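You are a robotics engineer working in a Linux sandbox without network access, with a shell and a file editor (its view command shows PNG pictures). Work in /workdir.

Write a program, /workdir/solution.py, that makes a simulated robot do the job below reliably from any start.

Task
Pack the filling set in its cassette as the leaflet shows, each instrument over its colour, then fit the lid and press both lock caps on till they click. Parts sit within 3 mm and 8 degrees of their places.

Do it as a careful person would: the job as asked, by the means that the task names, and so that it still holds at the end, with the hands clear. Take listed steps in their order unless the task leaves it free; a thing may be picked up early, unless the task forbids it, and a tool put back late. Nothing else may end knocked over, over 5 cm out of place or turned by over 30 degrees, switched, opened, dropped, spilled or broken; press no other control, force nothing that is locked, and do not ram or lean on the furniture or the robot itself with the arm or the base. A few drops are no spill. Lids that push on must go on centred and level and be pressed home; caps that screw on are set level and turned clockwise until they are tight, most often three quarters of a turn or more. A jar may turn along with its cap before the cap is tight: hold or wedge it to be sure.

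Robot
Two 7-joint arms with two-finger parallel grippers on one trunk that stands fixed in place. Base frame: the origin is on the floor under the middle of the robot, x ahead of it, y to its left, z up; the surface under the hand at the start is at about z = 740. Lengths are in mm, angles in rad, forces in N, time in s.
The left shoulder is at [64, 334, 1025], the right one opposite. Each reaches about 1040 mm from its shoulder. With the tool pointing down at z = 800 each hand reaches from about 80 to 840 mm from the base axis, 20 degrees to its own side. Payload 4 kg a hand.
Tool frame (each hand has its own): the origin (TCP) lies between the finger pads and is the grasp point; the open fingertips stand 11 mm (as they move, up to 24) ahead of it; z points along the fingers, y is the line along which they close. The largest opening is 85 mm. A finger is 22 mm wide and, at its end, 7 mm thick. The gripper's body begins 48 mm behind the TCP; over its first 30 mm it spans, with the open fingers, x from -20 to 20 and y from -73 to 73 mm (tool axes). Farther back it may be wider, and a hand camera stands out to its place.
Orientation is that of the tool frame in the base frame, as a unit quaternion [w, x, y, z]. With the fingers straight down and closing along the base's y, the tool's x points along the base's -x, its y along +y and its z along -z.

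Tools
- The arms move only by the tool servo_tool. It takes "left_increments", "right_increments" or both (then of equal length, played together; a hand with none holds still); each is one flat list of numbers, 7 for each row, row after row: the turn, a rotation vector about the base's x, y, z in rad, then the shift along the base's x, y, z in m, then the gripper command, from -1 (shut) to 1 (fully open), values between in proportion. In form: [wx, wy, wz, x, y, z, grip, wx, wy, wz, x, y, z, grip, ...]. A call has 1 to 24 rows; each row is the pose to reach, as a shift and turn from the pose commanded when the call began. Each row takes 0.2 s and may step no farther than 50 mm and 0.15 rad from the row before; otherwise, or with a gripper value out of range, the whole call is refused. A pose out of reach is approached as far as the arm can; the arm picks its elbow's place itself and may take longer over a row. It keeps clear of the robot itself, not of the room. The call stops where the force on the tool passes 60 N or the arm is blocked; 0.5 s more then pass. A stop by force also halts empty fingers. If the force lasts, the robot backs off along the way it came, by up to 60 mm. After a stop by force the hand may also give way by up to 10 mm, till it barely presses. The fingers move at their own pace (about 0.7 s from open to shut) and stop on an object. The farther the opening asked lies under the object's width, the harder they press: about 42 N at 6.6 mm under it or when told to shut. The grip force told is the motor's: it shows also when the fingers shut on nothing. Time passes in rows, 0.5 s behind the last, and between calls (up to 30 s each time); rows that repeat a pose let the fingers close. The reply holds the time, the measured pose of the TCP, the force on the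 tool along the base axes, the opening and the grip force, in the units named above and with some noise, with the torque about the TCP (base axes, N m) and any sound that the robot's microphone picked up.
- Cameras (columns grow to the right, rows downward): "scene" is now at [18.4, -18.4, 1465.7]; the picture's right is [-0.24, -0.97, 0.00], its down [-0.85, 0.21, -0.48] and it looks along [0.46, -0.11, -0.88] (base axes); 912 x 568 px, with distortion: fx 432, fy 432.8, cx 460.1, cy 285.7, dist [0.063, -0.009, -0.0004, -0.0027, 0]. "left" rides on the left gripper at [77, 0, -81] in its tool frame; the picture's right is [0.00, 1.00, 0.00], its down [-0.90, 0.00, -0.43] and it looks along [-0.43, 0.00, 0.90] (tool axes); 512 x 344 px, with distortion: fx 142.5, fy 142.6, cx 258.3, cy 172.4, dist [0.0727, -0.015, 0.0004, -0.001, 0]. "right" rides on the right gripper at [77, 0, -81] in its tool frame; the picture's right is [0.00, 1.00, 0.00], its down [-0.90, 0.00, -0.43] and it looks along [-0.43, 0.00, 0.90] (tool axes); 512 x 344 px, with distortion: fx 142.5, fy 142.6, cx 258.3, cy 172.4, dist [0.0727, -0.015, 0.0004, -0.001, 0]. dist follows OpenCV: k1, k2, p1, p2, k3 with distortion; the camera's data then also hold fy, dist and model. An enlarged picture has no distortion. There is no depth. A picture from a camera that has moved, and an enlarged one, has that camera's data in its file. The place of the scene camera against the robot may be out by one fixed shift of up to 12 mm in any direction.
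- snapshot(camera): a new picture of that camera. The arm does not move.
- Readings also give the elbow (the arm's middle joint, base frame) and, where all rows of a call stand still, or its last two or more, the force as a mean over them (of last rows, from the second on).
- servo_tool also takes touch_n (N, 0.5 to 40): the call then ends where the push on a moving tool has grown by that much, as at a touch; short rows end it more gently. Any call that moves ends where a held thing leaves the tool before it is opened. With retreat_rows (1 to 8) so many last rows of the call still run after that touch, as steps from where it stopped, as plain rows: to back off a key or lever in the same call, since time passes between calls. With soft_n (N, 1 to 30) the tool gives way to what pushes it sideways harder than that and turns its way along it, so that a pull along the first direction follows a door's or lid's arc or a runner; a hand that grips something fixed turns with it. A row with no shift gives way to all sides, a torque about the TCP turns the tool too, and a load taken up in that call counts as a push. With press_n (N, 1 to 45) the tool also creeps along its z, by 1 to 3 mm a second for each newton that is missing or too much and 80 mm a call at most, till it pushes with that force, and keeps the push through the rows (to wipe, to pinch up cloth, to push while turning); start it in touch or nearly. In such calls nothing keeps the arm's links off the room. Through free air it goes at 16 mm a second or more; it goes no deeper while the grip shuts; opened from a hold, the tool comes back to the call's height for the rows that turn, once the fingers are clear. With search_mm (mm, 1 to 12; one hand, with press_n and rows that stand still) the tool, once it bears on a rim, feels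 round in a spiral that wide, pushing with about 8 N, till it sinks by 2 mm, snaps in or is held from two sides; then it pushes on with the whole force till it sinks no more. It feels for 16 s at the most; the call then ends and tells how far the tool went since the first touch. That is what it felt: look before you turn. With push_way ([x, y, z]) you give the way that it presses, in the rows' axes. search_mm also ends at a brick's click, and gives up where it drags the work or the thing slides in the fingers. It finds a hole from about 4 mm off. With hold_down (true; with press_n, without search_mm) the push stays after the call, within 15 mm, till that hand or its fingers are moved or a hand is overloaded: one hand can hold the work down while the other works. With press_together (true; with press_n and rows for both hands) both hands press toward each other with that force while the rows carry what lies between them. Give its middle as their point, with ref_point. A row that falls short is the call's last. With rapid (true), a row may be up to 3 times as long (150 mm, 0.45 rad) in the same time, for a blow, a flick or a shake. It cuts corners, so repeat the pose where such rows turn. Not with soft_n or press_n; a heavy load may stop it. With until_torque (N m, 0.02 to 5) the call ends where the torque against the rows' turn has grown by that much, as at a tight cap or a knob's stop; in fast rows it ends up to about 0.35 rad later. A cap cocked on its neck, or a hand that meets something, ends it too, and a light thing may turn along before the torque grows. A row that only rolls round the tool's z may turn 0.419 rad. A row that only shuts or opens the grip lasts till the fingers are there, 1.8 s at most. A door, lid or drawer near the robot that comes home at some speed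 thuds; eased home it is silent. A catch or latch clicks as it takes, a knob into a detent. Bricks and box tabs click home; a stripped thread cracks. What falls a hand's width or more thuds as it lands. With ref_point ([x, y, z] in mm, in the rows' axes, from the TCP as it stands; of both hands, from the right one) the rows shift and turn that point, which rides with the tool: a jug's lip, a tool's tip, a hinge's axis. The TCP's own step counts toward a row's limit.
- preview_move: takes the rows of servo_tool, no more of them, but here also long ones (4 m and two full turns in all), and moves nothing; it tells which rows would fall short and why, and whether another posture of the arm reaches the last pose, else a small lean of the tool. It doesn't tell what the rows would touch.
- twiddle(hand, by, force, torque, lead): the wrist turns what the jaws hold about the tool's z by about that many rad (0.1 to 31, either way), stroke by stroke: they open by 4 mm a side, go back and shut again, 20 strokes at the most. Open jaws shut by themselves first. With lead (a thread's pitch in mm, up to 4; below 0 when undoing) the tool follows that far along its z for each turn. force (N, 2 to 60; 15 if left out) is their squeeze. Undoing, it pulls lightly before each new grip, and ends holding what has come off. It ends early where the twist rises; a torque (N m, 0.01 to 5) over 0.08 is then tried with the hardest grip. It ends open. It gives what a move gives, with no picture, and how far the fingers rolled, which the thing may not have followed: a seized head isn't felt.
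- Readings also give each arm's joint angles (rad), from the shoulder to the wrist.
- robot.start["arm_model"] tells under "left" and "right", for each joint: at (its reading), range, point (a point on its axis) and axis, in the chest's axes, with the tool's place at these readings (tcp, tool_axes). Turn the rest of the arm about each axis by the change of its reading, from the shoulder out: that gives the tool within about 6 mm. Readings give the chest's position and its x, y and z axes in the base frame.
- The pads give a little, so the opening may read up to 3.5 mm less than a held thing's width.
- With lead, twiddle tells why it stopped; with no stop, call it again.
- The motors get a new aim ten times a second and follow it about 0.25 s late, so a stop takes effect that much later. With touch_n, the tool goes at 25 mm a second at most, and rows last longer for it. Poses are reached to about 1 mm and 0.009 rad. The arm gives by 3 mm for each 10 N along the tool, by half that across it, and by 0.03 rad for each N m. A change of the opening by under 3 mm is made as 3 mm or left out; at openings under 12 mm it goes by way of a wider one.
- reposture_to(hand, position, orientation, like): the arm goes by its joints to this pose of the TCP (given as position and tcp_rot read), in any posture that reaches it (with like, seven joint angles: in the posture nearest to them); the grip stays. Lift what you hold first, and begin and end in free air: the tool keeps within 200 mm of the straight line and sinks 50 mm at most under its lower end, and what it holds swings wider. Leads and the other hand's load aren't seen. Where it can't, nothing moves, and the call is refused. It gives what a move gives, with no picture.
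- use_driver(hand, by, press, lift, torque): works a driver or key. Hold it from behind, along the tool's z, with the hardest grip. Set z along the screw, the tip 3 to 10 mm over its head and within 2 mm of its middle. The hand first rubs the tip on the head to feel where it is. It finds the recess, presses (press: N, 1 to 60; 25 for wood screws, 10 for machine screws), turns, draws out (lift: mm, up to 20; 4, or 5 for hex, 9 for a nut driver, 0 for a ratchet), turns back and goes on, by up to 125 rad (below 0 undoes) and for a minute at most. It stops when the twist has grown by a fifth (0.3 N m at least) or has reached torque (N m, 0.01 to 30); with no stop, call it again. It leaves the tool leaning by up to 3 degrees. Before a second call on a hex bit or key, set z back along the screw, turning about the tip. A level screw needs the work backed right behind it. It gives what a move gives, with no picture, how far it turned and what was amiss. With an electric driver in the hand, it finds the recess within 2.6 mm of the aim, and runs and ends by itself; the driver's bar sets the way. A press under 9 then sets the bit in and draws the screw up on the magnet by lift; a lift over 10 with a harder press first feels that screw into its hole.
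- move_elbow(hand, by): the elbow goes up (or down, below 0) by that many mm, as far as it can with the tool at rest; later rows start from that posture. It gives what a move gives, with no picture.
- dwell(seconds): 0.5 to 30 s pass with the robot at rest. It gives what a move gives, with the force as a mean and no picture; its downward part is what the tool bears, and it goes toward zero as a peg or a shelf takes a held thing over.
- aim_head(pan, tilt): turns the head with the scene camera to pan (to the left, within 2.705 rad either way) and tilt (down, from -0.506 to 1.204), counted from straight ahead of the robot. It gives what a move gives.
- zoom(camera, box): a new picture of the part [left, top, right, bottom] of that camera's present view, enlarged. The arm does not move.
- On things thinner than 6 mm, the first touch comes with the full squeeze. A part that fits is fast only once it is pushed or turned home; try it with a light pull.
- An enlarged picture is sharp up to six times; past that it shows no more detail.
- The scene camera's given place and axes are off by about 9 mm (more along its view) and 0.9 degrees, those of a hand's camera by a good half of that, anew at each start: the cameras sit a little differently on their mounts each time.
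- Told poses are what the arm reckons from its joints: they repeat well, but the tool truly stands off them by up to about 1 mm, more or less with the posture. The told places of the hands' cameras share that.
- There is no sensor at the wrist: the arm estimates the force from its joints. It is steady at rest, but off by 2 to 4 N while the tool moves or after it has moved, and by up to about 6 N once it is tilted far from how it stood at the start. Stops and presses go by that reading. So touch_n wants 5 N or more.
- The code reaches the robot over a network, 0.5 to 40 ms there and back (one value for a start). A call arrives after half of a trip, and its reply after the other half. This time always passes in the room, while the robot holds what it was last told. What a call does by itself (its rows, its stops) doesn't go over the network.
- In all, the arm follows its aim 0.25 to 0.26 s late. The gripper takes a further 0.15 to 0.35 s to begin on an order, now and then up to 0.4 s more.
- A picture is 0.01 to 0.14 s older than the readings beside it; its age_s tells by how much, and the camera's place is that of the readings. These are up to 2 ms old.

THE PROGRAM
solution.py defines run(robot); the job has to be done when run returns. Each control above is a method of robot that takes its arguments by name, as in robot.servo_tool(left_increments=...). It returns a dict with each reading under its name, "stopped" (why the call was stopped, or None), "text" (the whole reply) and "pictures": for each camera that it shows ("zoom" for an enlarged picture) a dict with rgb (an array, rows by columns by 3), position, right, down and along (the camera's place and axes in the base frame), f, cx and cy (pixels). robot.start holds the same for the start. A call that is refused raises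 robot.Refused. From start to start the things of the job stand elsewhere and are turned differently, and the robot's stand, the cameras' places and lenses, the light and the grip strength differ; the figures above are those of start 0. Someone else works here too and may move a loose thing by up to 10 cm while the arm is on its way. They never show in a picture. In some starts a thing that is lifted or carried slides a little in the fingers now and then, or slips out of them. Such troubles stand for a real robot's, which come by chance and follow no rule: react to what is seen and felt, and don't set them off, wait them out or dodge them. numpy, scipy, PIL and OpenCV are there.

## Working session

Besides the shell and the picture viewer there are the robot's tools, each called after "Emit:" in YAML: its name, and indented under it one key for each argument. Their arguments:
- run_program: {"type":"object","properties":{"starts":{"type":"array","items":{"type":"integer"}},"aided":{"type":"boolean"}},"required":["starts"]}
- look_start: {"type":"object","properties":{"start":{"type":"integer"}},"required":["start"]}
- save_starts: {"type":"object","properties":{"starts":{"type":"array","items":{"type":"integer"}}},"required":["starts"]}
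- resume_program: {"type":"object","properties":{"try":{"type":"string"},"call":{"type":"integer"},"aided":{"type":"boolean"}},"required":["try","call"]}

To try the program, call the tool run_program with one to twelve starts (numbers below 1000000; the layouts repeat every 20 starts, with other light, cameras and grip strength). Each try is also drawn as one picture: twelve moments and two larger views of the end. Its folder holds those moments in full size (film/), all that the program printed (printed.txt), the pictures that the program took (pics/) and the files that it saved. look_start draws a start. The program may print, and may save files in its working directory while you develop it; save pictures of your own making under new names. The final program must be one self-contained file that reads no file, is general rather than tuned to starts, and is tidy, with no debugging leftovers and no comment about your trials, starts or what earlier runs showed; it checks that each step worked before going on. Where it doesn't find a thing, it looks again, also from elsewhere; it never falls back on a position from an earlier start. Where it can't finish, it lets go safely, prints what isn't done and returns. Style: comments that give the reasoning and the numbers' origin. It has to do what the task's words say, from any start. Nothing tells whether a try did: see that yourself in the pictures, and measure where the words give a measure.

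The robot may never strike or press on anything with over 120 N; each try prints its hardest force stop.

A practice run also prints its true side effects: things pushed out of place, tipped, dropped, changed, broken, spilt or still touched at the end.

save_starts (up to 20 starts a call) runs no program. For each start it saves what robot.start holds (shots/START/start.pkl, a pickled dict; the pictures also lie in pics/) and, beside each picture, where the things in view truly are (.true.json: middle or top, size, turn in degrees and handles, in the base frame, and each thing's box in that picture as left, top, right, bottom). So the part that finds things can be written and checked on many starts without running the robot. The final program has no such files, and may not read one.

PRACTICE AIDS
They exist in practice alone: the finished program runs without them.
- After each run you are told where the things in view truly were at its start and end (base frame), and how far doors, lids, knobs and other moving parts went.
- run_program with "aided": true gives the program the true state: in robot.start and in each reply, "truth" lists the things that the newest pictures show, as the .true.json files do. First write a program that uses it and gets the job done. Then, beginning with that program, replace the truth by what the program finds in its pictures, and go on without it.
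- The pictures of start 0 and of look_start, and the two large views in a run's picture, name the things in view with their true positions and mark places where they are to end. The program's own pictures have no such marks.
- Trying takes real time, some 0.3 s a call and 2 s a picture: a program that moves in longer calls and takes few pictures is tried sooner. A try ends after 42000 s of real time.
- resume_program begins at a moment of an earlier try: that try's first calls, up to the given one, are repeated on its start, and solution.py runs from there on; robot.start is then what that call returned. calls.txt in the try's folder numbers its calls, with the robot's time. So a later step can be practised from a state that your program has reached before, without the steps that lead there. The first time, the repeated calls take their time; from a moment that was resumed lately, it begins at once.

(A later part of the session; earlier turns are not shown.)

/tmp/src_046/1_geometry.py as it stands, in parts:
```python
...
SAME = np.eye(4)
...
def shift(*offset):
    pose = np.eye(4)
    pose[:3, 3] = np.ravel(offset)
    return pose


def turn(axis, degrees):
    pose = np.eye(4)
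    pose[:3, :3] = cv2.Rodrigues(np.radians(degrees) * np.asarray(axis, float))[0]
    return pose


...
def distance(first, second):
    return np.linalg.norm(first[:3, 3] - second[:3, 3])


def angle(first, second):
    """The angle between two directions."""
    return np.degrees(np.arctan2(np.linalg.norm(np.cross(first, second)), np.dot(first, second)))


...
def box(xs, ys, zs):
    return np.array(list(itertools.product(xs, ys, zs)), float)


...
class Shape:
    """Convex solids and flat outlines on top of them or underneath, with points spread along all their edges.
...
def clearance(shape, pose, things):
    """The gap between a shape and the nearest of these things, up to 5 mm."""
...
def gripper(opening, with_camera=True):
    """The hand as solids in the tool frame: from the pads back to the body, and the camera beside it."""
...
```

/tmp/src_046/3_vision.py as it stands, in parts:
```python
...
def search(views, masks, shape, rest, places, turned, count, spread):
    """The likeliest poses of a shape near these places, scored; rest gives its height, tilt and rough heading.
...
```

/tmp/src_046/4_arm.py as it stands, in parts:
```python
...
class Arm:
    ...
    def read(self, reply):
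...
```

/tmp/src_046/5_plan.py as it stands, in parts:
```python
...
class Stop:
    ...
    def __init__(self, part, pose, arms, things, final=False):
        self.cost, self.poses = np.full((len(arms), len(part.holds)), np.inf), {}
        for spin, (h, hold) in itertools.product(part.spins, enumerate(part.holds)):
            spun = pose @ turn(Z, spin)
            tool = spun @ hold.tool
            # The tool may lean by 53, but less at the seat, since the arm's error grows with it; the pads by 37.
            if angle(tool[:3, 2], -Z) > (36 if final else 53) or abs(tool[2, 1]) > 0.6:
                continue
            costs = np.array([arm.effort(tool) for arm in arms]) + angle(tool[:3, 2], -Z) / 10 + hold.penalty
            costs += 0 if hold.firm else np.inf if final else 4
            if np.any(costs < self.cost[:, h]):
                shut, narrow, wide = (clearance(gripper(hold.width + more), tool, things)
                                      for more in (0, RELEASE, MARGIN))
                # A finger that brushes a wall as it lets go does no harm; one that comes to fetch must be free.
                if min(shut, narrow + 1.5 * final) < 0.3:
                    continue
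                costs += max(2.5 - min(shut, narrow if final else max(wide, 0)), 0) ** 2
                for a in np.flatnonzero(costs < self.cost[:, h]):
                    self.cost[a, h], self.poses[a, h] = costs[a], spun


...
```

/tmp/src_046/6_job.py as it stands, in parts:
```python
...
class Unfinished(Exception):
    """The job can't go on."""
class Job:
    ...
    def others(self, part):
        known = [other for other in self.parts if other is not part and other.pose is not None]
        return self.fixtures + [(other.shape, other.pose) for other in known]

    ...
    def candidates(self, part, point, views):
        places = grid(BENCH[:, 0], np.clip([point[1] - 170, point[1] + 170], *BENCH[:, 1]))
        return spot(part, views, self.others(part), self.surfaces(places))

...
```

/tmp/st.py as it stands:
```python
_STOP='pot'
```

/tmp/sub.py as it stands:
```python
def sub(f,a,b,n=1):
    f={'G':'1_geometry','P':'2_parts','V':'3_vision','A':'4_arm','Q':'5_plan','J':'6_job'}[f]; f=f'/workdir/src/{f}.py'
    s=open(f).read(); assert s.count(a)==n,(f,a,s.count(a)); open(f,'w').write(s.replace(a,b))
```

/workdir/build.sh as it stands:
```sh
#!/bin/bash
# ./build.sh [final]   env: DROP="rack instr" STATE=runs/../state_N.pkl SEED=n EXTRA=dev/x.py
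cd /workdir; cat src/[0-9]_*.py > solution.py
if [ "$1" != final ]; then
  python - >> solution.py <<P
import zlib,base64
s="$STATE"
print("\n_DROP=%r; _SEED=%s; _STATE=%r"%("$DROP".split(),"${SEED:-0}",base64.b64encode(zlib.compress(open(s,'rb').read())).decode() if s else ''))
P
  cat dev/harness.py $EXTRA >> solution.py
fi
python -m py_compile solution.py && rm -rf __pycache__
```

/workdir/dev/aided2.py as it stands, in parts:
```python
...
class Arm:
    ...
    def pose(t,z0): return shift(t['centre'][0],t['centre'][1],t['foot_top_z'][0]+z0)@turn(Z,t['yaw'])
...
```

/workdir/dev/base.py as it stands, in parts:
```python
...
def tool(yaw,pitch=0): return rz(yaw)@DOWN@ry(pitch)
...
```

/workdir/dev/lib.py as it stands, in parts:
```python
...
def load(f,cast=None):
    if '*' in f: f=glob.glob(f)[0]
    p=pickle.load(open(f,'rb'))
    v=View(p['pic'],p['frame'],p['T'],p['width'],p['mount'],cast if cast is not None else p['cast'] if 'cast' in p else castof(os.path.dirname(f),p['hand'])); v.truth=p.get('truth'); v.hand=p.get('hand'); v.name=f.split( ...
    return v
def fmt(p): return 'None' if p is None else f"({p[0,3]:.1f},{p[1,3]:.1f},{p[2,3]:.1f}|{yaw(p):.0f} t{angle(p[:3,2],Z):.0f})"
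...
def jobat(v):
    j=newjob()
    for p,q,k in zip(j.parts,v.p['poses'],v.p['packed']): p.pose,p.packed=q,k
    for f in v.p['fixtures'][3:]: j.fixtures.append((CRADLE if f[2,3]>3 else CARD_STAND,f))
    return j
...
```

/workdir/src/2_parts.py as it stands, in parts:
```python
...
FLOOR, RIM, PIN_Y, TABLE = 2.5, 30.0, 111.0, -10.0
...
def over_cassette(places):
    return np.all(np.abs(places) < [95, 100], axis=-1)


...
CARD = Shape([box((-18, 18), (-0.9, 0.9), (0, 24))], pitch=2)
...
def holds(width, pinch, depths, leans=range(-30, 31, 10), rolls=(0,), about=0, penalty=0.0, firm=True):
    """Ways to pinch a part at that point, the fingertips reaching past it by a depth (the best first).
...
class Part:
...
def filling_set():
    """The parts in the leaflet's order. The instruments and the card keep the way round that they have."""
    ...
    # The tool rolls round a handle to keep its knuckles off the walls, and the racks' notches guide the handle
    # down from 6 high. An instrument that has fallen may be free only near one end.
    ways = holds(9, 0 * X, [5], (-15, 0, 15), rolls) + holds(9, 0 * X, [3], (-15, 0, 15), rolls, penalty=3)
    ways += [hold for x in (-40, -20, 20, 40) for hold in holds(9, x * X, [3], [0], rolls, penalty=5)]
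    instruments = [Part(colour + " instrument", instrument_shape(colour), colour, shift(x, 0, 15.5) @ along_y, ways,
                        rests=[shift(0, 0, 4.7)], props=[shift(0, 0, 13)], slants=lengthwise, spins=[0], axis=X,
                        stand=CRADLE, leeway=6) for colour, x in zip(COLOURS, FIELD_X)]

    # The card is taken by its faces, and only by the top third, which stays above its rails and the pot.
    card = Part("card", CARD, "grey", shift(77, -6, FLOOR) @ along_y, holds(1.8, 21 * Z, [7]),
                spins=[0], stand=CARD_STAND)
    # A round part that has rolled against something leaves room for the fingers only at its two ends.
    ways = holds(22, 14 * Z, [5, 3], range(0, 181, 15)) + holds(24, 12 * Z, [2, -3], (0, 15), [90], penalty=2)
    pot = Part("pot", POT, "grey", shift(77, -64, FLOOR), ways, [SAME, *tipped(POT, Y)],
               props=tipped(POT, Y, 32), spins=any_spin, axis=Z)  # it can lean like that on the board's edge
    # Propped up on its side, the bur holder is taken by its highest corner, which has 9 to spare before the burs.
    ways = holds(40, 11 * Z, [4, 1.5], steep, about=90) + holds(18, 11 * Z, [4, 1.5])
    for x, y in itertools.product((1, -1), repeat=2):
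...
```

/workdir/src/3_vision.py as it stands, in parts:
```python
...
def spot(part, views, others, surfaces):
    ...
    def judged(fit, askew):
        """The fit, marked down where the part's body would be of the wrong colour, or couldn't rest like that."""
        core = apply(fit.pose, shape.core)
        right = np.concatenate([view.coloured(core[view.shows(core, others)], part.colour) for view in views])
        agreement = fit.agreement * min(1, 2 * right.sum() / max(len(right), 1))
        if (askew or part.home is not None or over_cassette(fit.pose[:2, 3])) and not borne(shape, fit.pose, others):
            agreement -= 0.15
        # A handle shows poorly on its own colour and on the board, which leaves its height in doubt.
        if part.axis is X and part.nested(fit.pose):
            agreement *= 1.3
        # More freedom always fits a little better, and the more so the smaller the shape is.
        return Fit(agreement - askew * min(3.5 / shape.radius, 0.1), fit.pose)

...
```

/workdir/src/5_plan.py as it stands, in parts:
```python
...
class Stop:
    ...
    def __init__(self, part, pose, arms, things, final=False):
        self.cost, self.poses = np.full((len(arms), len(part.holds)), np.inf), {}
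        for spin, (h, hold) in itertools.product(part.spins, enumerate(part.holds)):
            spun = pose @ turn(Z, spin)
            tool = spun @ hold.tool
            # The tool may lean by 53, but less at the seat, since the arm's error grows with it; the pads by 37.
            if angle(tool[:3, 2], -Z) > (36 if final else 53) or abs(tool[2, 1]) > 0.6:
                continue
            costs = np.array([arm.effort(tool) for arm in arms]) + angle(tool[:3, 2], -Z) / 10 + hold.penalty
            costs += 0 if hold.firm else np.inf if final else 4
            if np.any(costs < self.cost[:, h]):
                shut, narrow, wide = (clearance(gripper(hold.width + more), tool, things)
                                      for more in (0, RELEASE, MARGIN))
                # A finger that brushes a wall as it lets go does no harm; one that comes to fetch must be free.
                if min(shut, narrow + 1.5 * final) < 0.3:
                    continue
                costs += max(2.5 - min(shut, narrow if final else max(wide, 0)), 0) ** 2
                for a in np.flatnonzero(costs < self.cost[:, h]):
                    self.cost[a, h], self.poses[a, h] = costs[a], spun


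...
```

Emit:
resume_program:
  try: "047_start239"
  call: 374

```text
start 239: the program ran to its end; ended at 452 s after 18 calls; force stops 0; side effects: none; picture: runs/049_start239/film.png
truly, at the start (base frame, mm): small bur holder middle [541.0, -100.0, 762.0], turned -90.0 degrees; small steel pot middle [653.0, -189.0, 762.0], turned 66.0 degrees; indicator card middle [491.0, -100.0, 762.0], turned -90.0 degrees; notched rack middle [538.0, 20.0, 759.0], turned 0.0 degrees; notched rack middle [488.0, 20.0, 759.0], turned 0.0 degrees; red handled mirror middle [561.0, -291.0, 763.0], turned -90.0 degrees; orange handled probe middle [651.0, -290.0, 763.0], turned -90.0 degrees; yellow handled probe middle [740.0, -289.0, 763.0], turned -90.0 degrees; green handled excavator middle [516.0, -277.0, 763.0], turned -90.0 degrees; blue handled plugger middle [696.0, -277.0, 763.0], turned -90.0 degrees; purple handled burnisher middle [606.0, -277.0, 763.0], turned -90.0 degrees; slotted steel lid middle [646.0, 226.0, 760.0], turned 179.0 degrees; lock cap middle [490.0, 257.0, 757.0], turned -130.0 degrees; lock cap middle [479.0, 184.0, 757.0], turned -136.0 degrees; work board middle [616.0, -35.0, 751.0], turned -90.0 degrees; filling set cassette middle [674.0, -35.0, 771.0], turned -90.0 degrees
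truly, at the end (base frame, mm): small bur holder middle [541.0, -100.0, 762.0], turned -90.0 degrees; small steel pot middle [653.0, -189.0, 762.0], turned 66.0 degrees; indicator card middle [491.0, -100.0, 762.0], turned -90.0 degrees; notched rack middle [660.0, -77.0, 762.0], turned -90.0 degrees; notched rack middle [659.0, 7.0, 762.0], turned -90.0 degrees; red handled mirror middle [600.0, -49.0, 766.0], turned -90.0 degrees; orange handled probe middle [624.0, -50.0, 766.0], turned -90.0 degrees; yellow handled probe middle [646.0, -47.0, 766.0], turned -90.0 degrees; green handled excavator middle [672.0, -35.0, 766.0], turned -90.0 degrees; blue handled plugger middle [695.0, -36.0, 766.0], turned -90.0 degrees; purple handled burnisher middle [720.0, -35.0, 766.0], turned -90.0 degrees; slotted steel lid middle [646.0, 226.0, 760.0], turned 179.0 degrees; lock cap middle [490.0, 257.0, 757.0], turned -130.0 degrees; lock cap middle [479.0, 184.0, 757.0], turned -136.0 degrees; work board middle [616.0, -35.0, 751.0], turned -90.0 degrees
Stopped: the card can't be gripped where it lies
Not done: card, pot, bur holder, lid, lock cap, lock cap
```

```bash
cd /workdir && cat > /tmp/c.py <<'E'
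exec(open('dev/lib.py').read())
v=load('runs/047_start239/050*.pkl'); j=jobat(v); card=j.parts[8]; things=j.others(card)
for d in (2.5,4,5,6,7,8,9):
    out=[]
    for h in holds(1.8,21*Z,[d],(0,10,20,30)) [::2]:
        t=card.seat@h.tool
        out.append([round(clearance(gripper(1.8+m),t,things),1) for m in (0,3.5)])
    print(d,np.array(out).tolist())
E
OMP_NUM_THREADS=1 python /tmp/c.py; grep -h "slid" runs/04[5-7]_start*/log.txt | python -c "
import sys,re,numpy as np
for l in sys.stdin:
    m=re.search(r'inhand ([\d.]+) (\[.*?\]) slid ([\d.]+) (\[.*?\])',l)
    a,b=float(m[1]),float(m[3])
    if b>a+0.12: print(a,b,m[4])
" | head -40
```

```text
2.5 [[0.8, -0.7], [0.8, -0.7], [0.7, -1.0], [0.7, -1.1]]
4 [[0.8, -1.0], [0.7, -1.0], [0.7, -1.1], [0.6, -1.1]]
5 [[0.7, -1.0], [0.7, -1.0], [0.6, -1.1], [0.6, -1.2]]
6 [[0.7, -1.1], [0.6, -1.1], [0.6, -1.2], [0.5, -1.2]]
7 [[0.6, -1.1], [0.6, -1.1], [0.5, -1.2], [0.5, -1.3]]
8 [[0.6, -1.2], [0.5, -1.2], [0.5, -1.3], [0.5, -1.3]]
9 [[0.5, -1.2], [0.5, -1.2], [0.4, -1.3], [0.4, -1.3]]
0.43 0.59 [-1.7, 0.2, 0.2, 0.9, -3.9, -0.2]
0.47 0.6 [-0.1, -0.0, 2.1, 0.7, 0.6, 0.4]
0.33 0.46 [-3.8, 0.6, -5.1, 0.9, -0.7, 1.2]
0.43 0.68 [-0.9, 0.4, 0.8, 1.3, -11.5, -0.4]
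0.47 0.61 [-2.1, 0.7, 1.6, 0.9, -1.7, -1.1]
0.51 0.65 [2.2, 1.5, -1.3, -1.0, 0.2, 0.2]
0.53 0.66 [2.6, 0.3, -0.6, 0.6, 0.7, -0.4]
0.28 0.61 [-6.2, -0.1, 6.5, -1.0, 3.0, 0.3]
0.56 0.69 [2.3, 0.3, -7.3, -0.0, 5.8, -0.3]
0.41 0.58 [4.1, 1.4, -7.8, -0.7, 19.5, -2.3]
0.56 0.73 [4.8, 0.7, -10.7, 0.0, 6.4, -0.3]
0.64 0.8 [3.3, -1.1, -7.9, 0.0, 4.9, -0.2]
0.7 0.83 [1.2, 0.5, -8.7, 0.0, -7.8, 0.7]
0.42 0.56 [-2.5, 0.3, 3.7, 0.3, -3.5, -0.1]
0.69 0.81 [2.7, 0.5, -5.1, 0.0, 2.9, -0.1]
0.56 0.71 [-0.9, -0.1, 0.7, -0.2, 7.6, 0.1]
0.59 0.75 [3.0, 0.8, -8.3, -0.0, 6.1, -0.3]
0.52 0.65 [3.2, 0.6, -8.6, -0.0, 6.3, -0.1]
0.45 0.64 [2.0, 1.2, 0.0, 0.0, -1.9, 0.1]
```

```bash
cd /workdir && sed -i 's/narrow + 1.5 \* final/narrow + 2 * final/' src/5_plan.py && STATE=runs/047_start239/state_374.pkl EXTRA="/tmp/st.py dev/x_stop.py" ./build.sh
```

```text
(no output)
```

Emit:
resume_program:
  try: "047_start239"
  call: 374

```text
start 239: the program ran to its end; ended at 470 s after 33 calls; force stops 0; side effects: none; picture: runs/050_start239/film.png
truly, at the start (base frame, mm): small bur holder middle [541.0, -100.0, 762.0], turned -90.0 degrees; small steel pot middle [653.0, -189.0, 762.0], turned 66.0 degrees; indicator card middle [491.0, -100.0, 762.0], turned -90.0 degrees; notched rack middle [538.0, 20.0, 759.0], turned 0.0 degrees; notched rack middle [488.0, 20.0, 759.0], turned 0.0 degrees; red handled mirror middle [561.0, -291.0, 763.0], turned -90.0 degrees; orange handled probe middle [651.0, -290.0, 763.0], turned -90.0 degrees; yellow handled probe middle [740.0, -289.0, 763.0], turned -90.0 degrees; green handled excavator middle [516.0, -277.0, 763.0], turned -90.0 degrees; blue handled plugger middle [696.0, -277.0, 763.0], turned -90.0 degrees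; purple handled burnisher middle [606.0, -277.0, 763.0], turned -90.0 degrees; slotted steel lid middle [646.0, 226.0, 760.0], turned 179.0 degrees; lock cap middle [490.0, 257.0, 757.0], turned -130.0 degrees; lock cap middle [479.0, 184.0, 757.0], turned -136.0 degrees; work board middle [616.0, -35.0, 751.0], turned -90.0 degrees; filling set cassette middle [674.0, -35.0, 771.0], turned -90.0 degrees
truly, at the end (base frame, mm): small bur holder middle [541.0, -100.0, 762.0], turned -90.0 degrees; small steel pot middle [653.0, -189.0, 762.0], turned 66.0 degrees; indicator card middle [752.0, -41.0, 765.0], turned -90.0 degrees; notched rack middle [660.0, -76.0, 762.0], turned -90.0 degrees; notched rack middle [659.0, 8.0, 762.0], turned -90.0 degrees; red handled mirror middle [600.0, -49.0, 766.0], turned -90.0 degrees; orange handled probe middle [624.0, -49.0, 766.0], turned -90.0 degrees; yellow handled probe middle [646.0, -47.0, 766.0], turned -90.0 degrees; green handled excavator middle [672.0, -35.0, 766.0], turned -90.0 degrees; blue handled plugger middle [695.0, -35.0, 766.0], turned -90.0 degrees; purple handled burnisher middle [720.0, -34.0, 766.0], turned -90.0 degrees; slotted steel lid middle [646.0, 226.0, 760.0], turned 179.0 degrees; lock cap middle [490.0, 257.0, 757.0], turned -130.0 degrees; lock cap middle [479.0, 184.0, 757.0], turned -136.0 degrees; work board middle [616.0, -35.0, 751.0], turned -90.0 degrees
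Stopped: stop
Not done: pot, bur holder, lid, lock cap, lock cap
```

```bash
cd /workdir && grep -v " spot " runs/050_start239/log.txt | cut -c1-150 | head -16
```

```text
[ 375    0.0] plan card right (-183.2,-65.2,0.0|-90.1 t0) (77.0,-6.0,2.5|-90.0 t0) w 1.8 lean 20 20
[ 378  435.8]    follow #1 0.85 (-183.2,-65.2,0.0|-90.1 t0) -> (-182.9,-63.7,0.0|-90.3 t0)
[ 380  438.4]    follow #2 0.75 (-182.9,-63.7,0.0|-90.3 t0) -> (-183.1,-63.5,0.0|-90.3 t0)
[ 382  441.9]    grip 0 1.5 26.2
[ 386  446.6]      inhand 0.57 [-0.1, -0.0, -0.0, 0.0, 0.0, -0.0] slid 0.72 [-0.1, -0.0, -1.1, 0.1, -0.7, -0.2]
[ 386  446.6]    follow #3 0.77 (0.0,0.0,0.0|-0.0 t0) -> (-0.0,0.1,0.0|0.0 t0)
[ 387  447.8]      held (76.9,-6.3,60.2|-90.1 t0) [76.9 -6.3 72.2] 1.5 []
[ 392  453.3]    feel 0.16 off [-0.17 -0.36] lag 0.16 F [0.7, -0.3, -0.4] w 1.5
[ 397  457.7]    feel 0.31 off [0.24 0.62] lag 0.31 F [1.8, -0.2, -1.1] w 1.5
[ 399  460.0]    grip 5.3 4.4 0.1
[ 402  462.4]    follow #4 0.83 (77.0,-6.0,2.5|-90.0 t0) -> (77.3,-5.0,2.5|-89.4 t0)
[ 402  462.4] packed card (77.3,-5.0,2.5|-89.4 t0)
[ 407  470.4] end 63s
```

```bash
cd /workdir && sed -i 's/holds(1.8, 21 \* Z, \[7\])/holds(1.8, 21 * Z, [2.5])/' src/2_parts.py && cat > /tmp/x_once.py <<'E'

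_f9 = Job.find
def _ff(j, part, *a): raise Unfinished('lost')
Job.find = _ff
E
STATE=runs/047_start239/state_374.pkl EXTRA="/tmp/st.py dev/x_stop.py /tmp/x_once.py" ./build.sh
```

```text
(no output)
```

Emit:
resume_program:
  try: "047_start239"
  call: 374

```text
start 239: the program ran to its end; ended at 451 s after 17 calls; force stops 0; side effects: none; picture: runs/051_start239/film.png
truly, at the start (base frame, mm): small bur holder middle [541.0, -100.0, 762.0], turned -90.0 degrees; small steel pot middle [653.0, -189.0, 762.0], turned 66.0 degrees; indicator card middle [491.0, -100.0, 762.0], turned -90.0 degrees; notched rack middle [538.0, 20.0, 759.0], turned 0.0 degrees; notched rack middle [488.0, 20.0, 759.0], turned 0.0 degrees; red handled mirror middle [561.0, -291.0, 763.0], turned -90.0 degrees; orange handled probe middle [651.0, -290.0, 763.0], turned -90.0 degrees; yellow handled probe middle [740.0, -289.0, 763.0], turned -90.0 degrees; green handled excavator middle [516.0, -277.0, 763.0], turned -90.0 degrees; blue handled plugger middle [696.0, -277.0, 763.0], turned -90.0 degrees; purple handled burnisher middle [606.0, -277.0, 763.0], turned -90.0 degrees; slotted steel lid middle [646.0, 226.0, 760.0], turned 179.0 degrees; lock cap middle [490.0, 257.0, 757.0], turned -130.0 degrees; lock cap middle [479.0, 184.0, 757.0], turned -136.0 degrees; work board middle [616.0, -35.0, 751.0], turned -90.0 degrees; filling set cassette middle [674.0, -35.0, 771.0], turned -90.0 degrees
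truly, at the end (base frame, mm): small bur holder middle [541.0, -100.0, 762.0], turned -90.0 degrees; small steel pot middle [653.0, -189.0, 762.0], turned 66.0 degrees; indicator card middle [491.0, -100.0, 762.0], turned -90.0 degrees; notched rack middle [660.0, -77.0, 762.0], turned -90.0 degrees; notched rack middle [659.0, 7.0, 762.0], turned -90.0 degrees; red handled mirror middle [600.0, -49.0, 766.0], turned -90.0 degrees; orange handled probe middle [624.0, -50.0, 766.0], turned -90.0 degrees; yellow handled probe middle [646.0, -47.0, 766.0], turned -90.0 degrees; green handled excavator middle [672.0, -35.0, 766.0], turned -90.0 degrees; blue handled plugger middle [695.0, -36.0, 766.0], turned -90.0 degrees; purple handled burnisher middle [720.0, -35.0, 766.0], turned -90.0 degrees; slotted steel lid middle [646.0, 226.0, 760.0], turned 179.0 degrees; lock cap middle [490.0, 257.0, 757.0], turned -130.0 degrees; lock cap middle [479.0, 184.0, 757.0], turned -136.0 degrees; work board middle [616.0, -35.0, 751.0], turned -90.0 degrees
Stopped: lost
Not done: card, pot, bur holder, lid, lock cap, lock cap
```

```bash
cd /workdir && grep -v " spot " runs/051_start239/log.txt | cut -c1-150 | head -9; grep -v " spot " runs/047_start240/log.txt | awk '/plan card/{p=1} /plan pot/{p=0} p' | grep -E "plan|left the|FIND|grip 0" | cut -c1-110; ls runs/047_start240 | grep state | tr '\n' ' '
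```

```text
[ 375    0.0] plan card right (-183.2,-65.2,0.0|-90.1 t0) (77.0,-6.0,2.5|-90.0 t0) w 1.8 lean 20 20
[ 378  435.1]    follow #1 0.84 (-183.2,-65.2,0.0|-90.1 t0) -> (-182.9,-63.7,0.0|-90.0 t0)
[ 380  436.9]    follow #2 0.73 (-182.9,-63.7,0.0|-90.0 t0) -> (-183.0,-63.9,0.0|-90.3 t0)
[ 382  440.3]    grip 0 1.5 26.1
[ 383  441.4]    ! servo_tool stopped in row 4 (right hand): the held thing left the tool; the commanded pose is now the measured one ['stopped in row
[ 383  441.4]    MOVE FAILED [-0.06 -0.47 -6.97] [ 0.09  0.09 -0.32] [0.3, 0.602, 0.065, 1.817, -0.588, 0.723, -1.381]
[ 383  441.4] LOWER FAILED card 0.0
[ 384  442.5]    grip 5.3 6.1 0.0
[ 391  451.3] end 21s
[ 341  414.8] plan card right (-182.5,-65.1,0.0|-90.0 t0) (77.0,-6.0,2.5|-90.0 t0) w 1.8 lean 0 0
[ 350  427.2]    grip 0 1.5 26.2
[ 351  428.3]    ! servo_tool stopped in row 4 (right hand): the held thing left the tool; the commanded pose 
[ 358  434.9] FIND card (-182.5,-65.0,0.0|-90.3 t0) []
[ 363  442.8] plan card left (-182.5,-65.0,0.0|-90.3 t0) (77.0,-6.0,2.5|-90.0 t0) w 1.8 lean 0 0
[ 373  454.5]    grip 0 1.5 25.5
[ 374  456.1]    ! servo_tool stopped in row 6 (left hand): the held thing left the tool; the commanded pose i
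[ 388  471.0] FIND card (-184.0,-67.2,8.3|-89.1 t8) []
[ 389  471.0] plan card right (-184.0,-67.2,8.3|-89.1 t8) (77.0,-6.0,2.5|-90.0 t0) w 1.8 lean 10 10
[ 396  480.6]    grip 0 1.5 26.3
state_103.pkl state_131.pkl state_157.pkl state_184.pkl state_211.pkl state_238.pkl state_265.pkl state_292.pkl state_308.pkl state_340.pkl state_358.pkl state_388.pkl state_415.pkl state_453.pkl state_637.pkl state_678.pkl state_830.pkl state_862.pkl state_909.pkl 
```

```bash
cd /workdir && sed -i 's/holds(1.8, 21 \* Z, \[2.5\])/holds(1.8, 21 * Z, [7])/' src/2_parts.py && STATE=runs/047_start240/state_340.pkl EXTRA="/tmp/st.py dev/x_stop.py /tmp/x_once.py" ./build.sh; grep -E "plan card" runs/046_start225/log.txt runs/038_start206/log.txt | cut -c1-60; ls runs/046_start225 runs/038_start206 | grep -E "state_3" | tr '\n' ' '
```

```text
runs/046_start225/log.txt:[ 313  393.2] plan card right (-18
runs/046_start225/log.txt:[ 331  415.2] plan card left (-182
runs/038_start206/log.txt:[ 374  496.8] plan card right (-18
state_301.pkl state_323.pkl state_348.pkl state_373.pkl state_312.pkl state_327.pkl state_358.pkl state_384.pkl 
```

Emit:
resume_program:
  try: "047_start240"
  call: 340

```text
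start 240: the program ran to its end; ended at 439 s after 19 calls; force stops 0; side effects: none; picture: runs/052_start240/film.png
truly, at the start (base frame, mm): small bur holder middle [341.0, -150.0, 762.0], turned -90.0 degrees; small steel pot middle [257.0, -253.0, 762.0], turned -164.0 degrees; indicator card middle [291.0, -150.0, 762.0], turned -90.0 degrees; notched rack middle [338.0, -30.0, 759.0], turned 0.0 degrees; notched rack middle [288.0, -30.0, 759.0], turned 0.0 degrees; red handled mirror middle [361.0, -341.0, 763.0], turned -90.0 degrees; orange handled probe middle [451.0, -340.0, 763.0], turned -90.0 degrees; yellow handled probe middle [540.0, -340.0, 763.0], turned -90.0 degrees; green handled excavator middle [316.0, -327.0, 763.0], turned -90.0 degrees; blue handled plugger middle [496.0, -327.0, 763.0], turned -90.0 degrees; purple handled burnisher middle [406.0, -327.0, 763.0], turned -90.0 degrees; slotted steel lid middle [449.0, 153.0, 760.0], turned 0.0 degrees; lock cap middle [288.0, 185.0, 757.0], turned -90.0 degrees; lock cap middle [289.0, 149.0, 757.0], turned 113.0 degrees; work board middle [416.0, -85.0, 751.0], turned -90.0 degrees; filling set cassette middle [474.0, -85.0, 771.0], turned -90.0 degrees
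truly, at the end (base frame, mm): small bur holder middle [341.0, -150.0, 762.0], turned -90.0 degrees; small steel pot middle [257.0, -253.0, 762.0], turned -164.0 degrees; indicator card middle [291.0, -150.0, 762.0], turned -90.0 degrees; notched rack middle [459.0, -43.0, 762.0], turned -90.0 degrees; notched rack middle [458.0, -127.0, 762.0], turned -90.0 degrees; red handled mirror middle [399.0, -100.0, 766.0], turned -90.0 degrees; orange handled probe middle [423.0, -99.0, 766.0], turned -90.0 degrees; yellow handled probe middle [445.0, -98.0, 766.0], turned -90.0 degrees; green handled excavator middle [471.0, -84.0, 766.0], turned -90.0 degrees; blue handled plugger middle [495.0, -84.0, 766.0], turned -90.0 degrees; purple handled burnisher middle [518.0, -85.0, 766.0], turned -90.0 degrees; slotted steel lid middle [449.0, 153.0, 760.0], turned 0.0 degrees; lock cap middle [288.0, 185.0, 757.0], turned -90.0 degrees; lock cap middle [289.0, 149.0, 757.0], turned 113.0 degrees; orange t-shirt middle [725.0, 320.0, 779.0], its own corners (two of the hem, then the upper outer ends) [[644.0, 325.0, 746.0], [720.0, 343.0, 745.0], [741.0, 222.0, 745.0], [664.0, 393.0, 747.0]], the middle of its top edge [817.0, 267.0, 746.0], 17% lying open; linen tub middle [716.0, 310.0, 782.0], turned -90.0 degrees
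Stopped: lost
Not done: card, pot, bur holder, lid, lock cap, lock cap
```

```bash
cd /workdir && grep -v " spot " runs/052_start240/log.txt | cut -c1-150 | head -14
```

```text
[ 341    0.0] plan card right (-182.5,-65.1,0.0|-90.0 t0) (77.0,-6.0,2.5|-90.0 t0) w 1.8 lean 0 0
[ 346  422.3]    follow #1 0.78 (-182.5,-65.1,0.0|-90.0 t0) -> (-182.4,-65.8,0.0|-90.4 t0)
[ 348  424.1]    follow #2 0.74 (-182.4,-65.8,0.0|-90.4 t0) -> (-182.3,-65.5,0.0|-90.3 t0)
[ 350  427.6]    grip 0 1.5 26.1
[ 351  428.7]    ! servo_tool stopped in row 4 (right hand): the held thing left the tool; the commanded pose is now the measured one ['stopped in row
[ 351  428.7]    MOVE FAILED [-0.85 -0.56 -7.4 ] [ 0.09 -0.02  0.19] [0.274, 0.375, -0.483, 2.279, 0.328, 0.55, 0.56]
[ 351  428.7] LOWER FAILED card 0.0
[ 352  429.8]    grip 5.3 6.1 0.0
[ 359  439.2] end 508s
```

```bash
cd /workdir && cp /tmp/src_046/*.py src/ && python - <<'E'
exec(open('/tmp/sub.py').read())
sub('P','''    # The card is taken by its faces, and only by the top third, which stays above its rails and the pot.
    card = Part("card", CARD, "grey", shift(77, -6, FLOOR) @ along_y, holds(1.8, 21 * Z, [2.5]),''','''    # The card is taken by its faces, as deeply as leaves the corners of leaning pads above its rails.
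    card = Part("card", CARD, "grey", shift(77, -6, FLOOR) @ along_y, holds(1.8, 21 * Z, [6]),''')
sub('Q','narrow + 1.5 * final','narrow + 1.8 * final')
sub('V','''        # A handle shows poorly on its own colour''','''        # In the cassette the card can stand only at its rails; elsewhere a wall or a handle passes for its edge.
        if shape is CARD and over_cassette(fit.pose[:2, 3]) and distance(fit.pose, part.seat) > 12:
            agreement = 0.0
        # A handle shows poorly on its own colour''')
E
diff -r /tmp/src_046 src; cat > /tmp/c2.py <<'E'
exec(open('dev/lib.py').read())
# rails at the seat against the pads, in the tilted and the final pose
rails=Shape([box((-22,22),(-4,4),(0,8))])
card=filling_set()[0][8]
for h in card.holds[::2]:
    print(round(angle(h.tool[:3,2],-Z)),[round(clearance(gripper(1.8),p@h.tool,[(rails,SAME)]),1) for p in (SAME,shift(0,0,6.8-1.5)@turn(Y,-7))],end=' | ')
print()
for a,b in ((52,53),(58,59)):
    V=[load('runs/047_start239/%03d_*.pkl'%n) for n in (a,b)]; j=jobat(V[0]); j.begun=True; c=j.parts[8]; c.home=j.fixtures[-1][1]
    print([(round(f.agreement,2),fmt(f.pose)) for f in j.candidates(c,c.pose[:3,3],V)[:4]])
E
OMP_NUM_THREADS=1 python /tmp/c2.py
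```

```text
diff -r /tmp/src_046/2_parts.py src/2_parts.py
196,197c196,197
<     # The card is taken by its faces, and only by the top third, which stays above its rails and the pot.
<     card = Part("card", CARD, "grey", shift(77, -6, FLOOR) @ along_y, holds(1.8, 21 * Z, [2.5]),
---
>     # The card is taken by its faces, as deeply as leaves the corners of leaning pads above its rails.
>     card = Part("card", CARD, "grey", shift(77, -6, FLOOR) @ along_y, holds(1.8, 21 * Z, [6]),
diff -r /tmp/src_046/3_vision.py src/3_vision.py
314a315,317
>         # In the cassette the card can stand only at its rails; elsewhere a wall or a handle passes for its edge.
>         if shape is CARD and over_cassette(fit.pose[:2, 3]) and distance(fit.pose, part.seat) > 12:
>             agreement = 0.0
diff -r /tmp/src_046/5_plan.py src/5_plan.py
52c52
<                 if min(shut, narrow + 1.5 * final) < 0.3:
---
>                 if min(shut, narrow + 1.8 * final) < 0.3:
30 [np.float64(3.6), 5.0] | 20 [np.float64(4.7), 5.0] | 10 [5.0, 5.0] | 0 [5.0, 5.0] | 10 [5.0, 5.0] | 20 [np.float64(4.7), 5.0] | 30 [np.float64(3.6), 5.0] | 
[(np.float64(0.47), '(-163.2,-61.9,0.0|-92 t0)'), (np.float64(0.33), '(-217.0,-123.4,0.0|-91 t0)'), (np.float64(0.32), '(-220.4,-211.7,-10.0|-92 t0)'), (np.float64(0.27), '(-217.3,-150.2,0.0|-92 t0)')]
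[(np.float64(0.38), '(114.3,-122.8,-10.0|-93 t0)'), (np.float64(0.35), '(-157.9,-62.5,0.0|-89 t0)'), (np.float64(0.34), '(-175.3,-59.6,0.0|-88 t0)'), (np.float64(0.2), '(75.5,-5.5,2.5|-94 t0)')]
```

```bash
cd /workdir && ./build.sh && cp -r src /tmp/src_053
```

```text
(no output)
```

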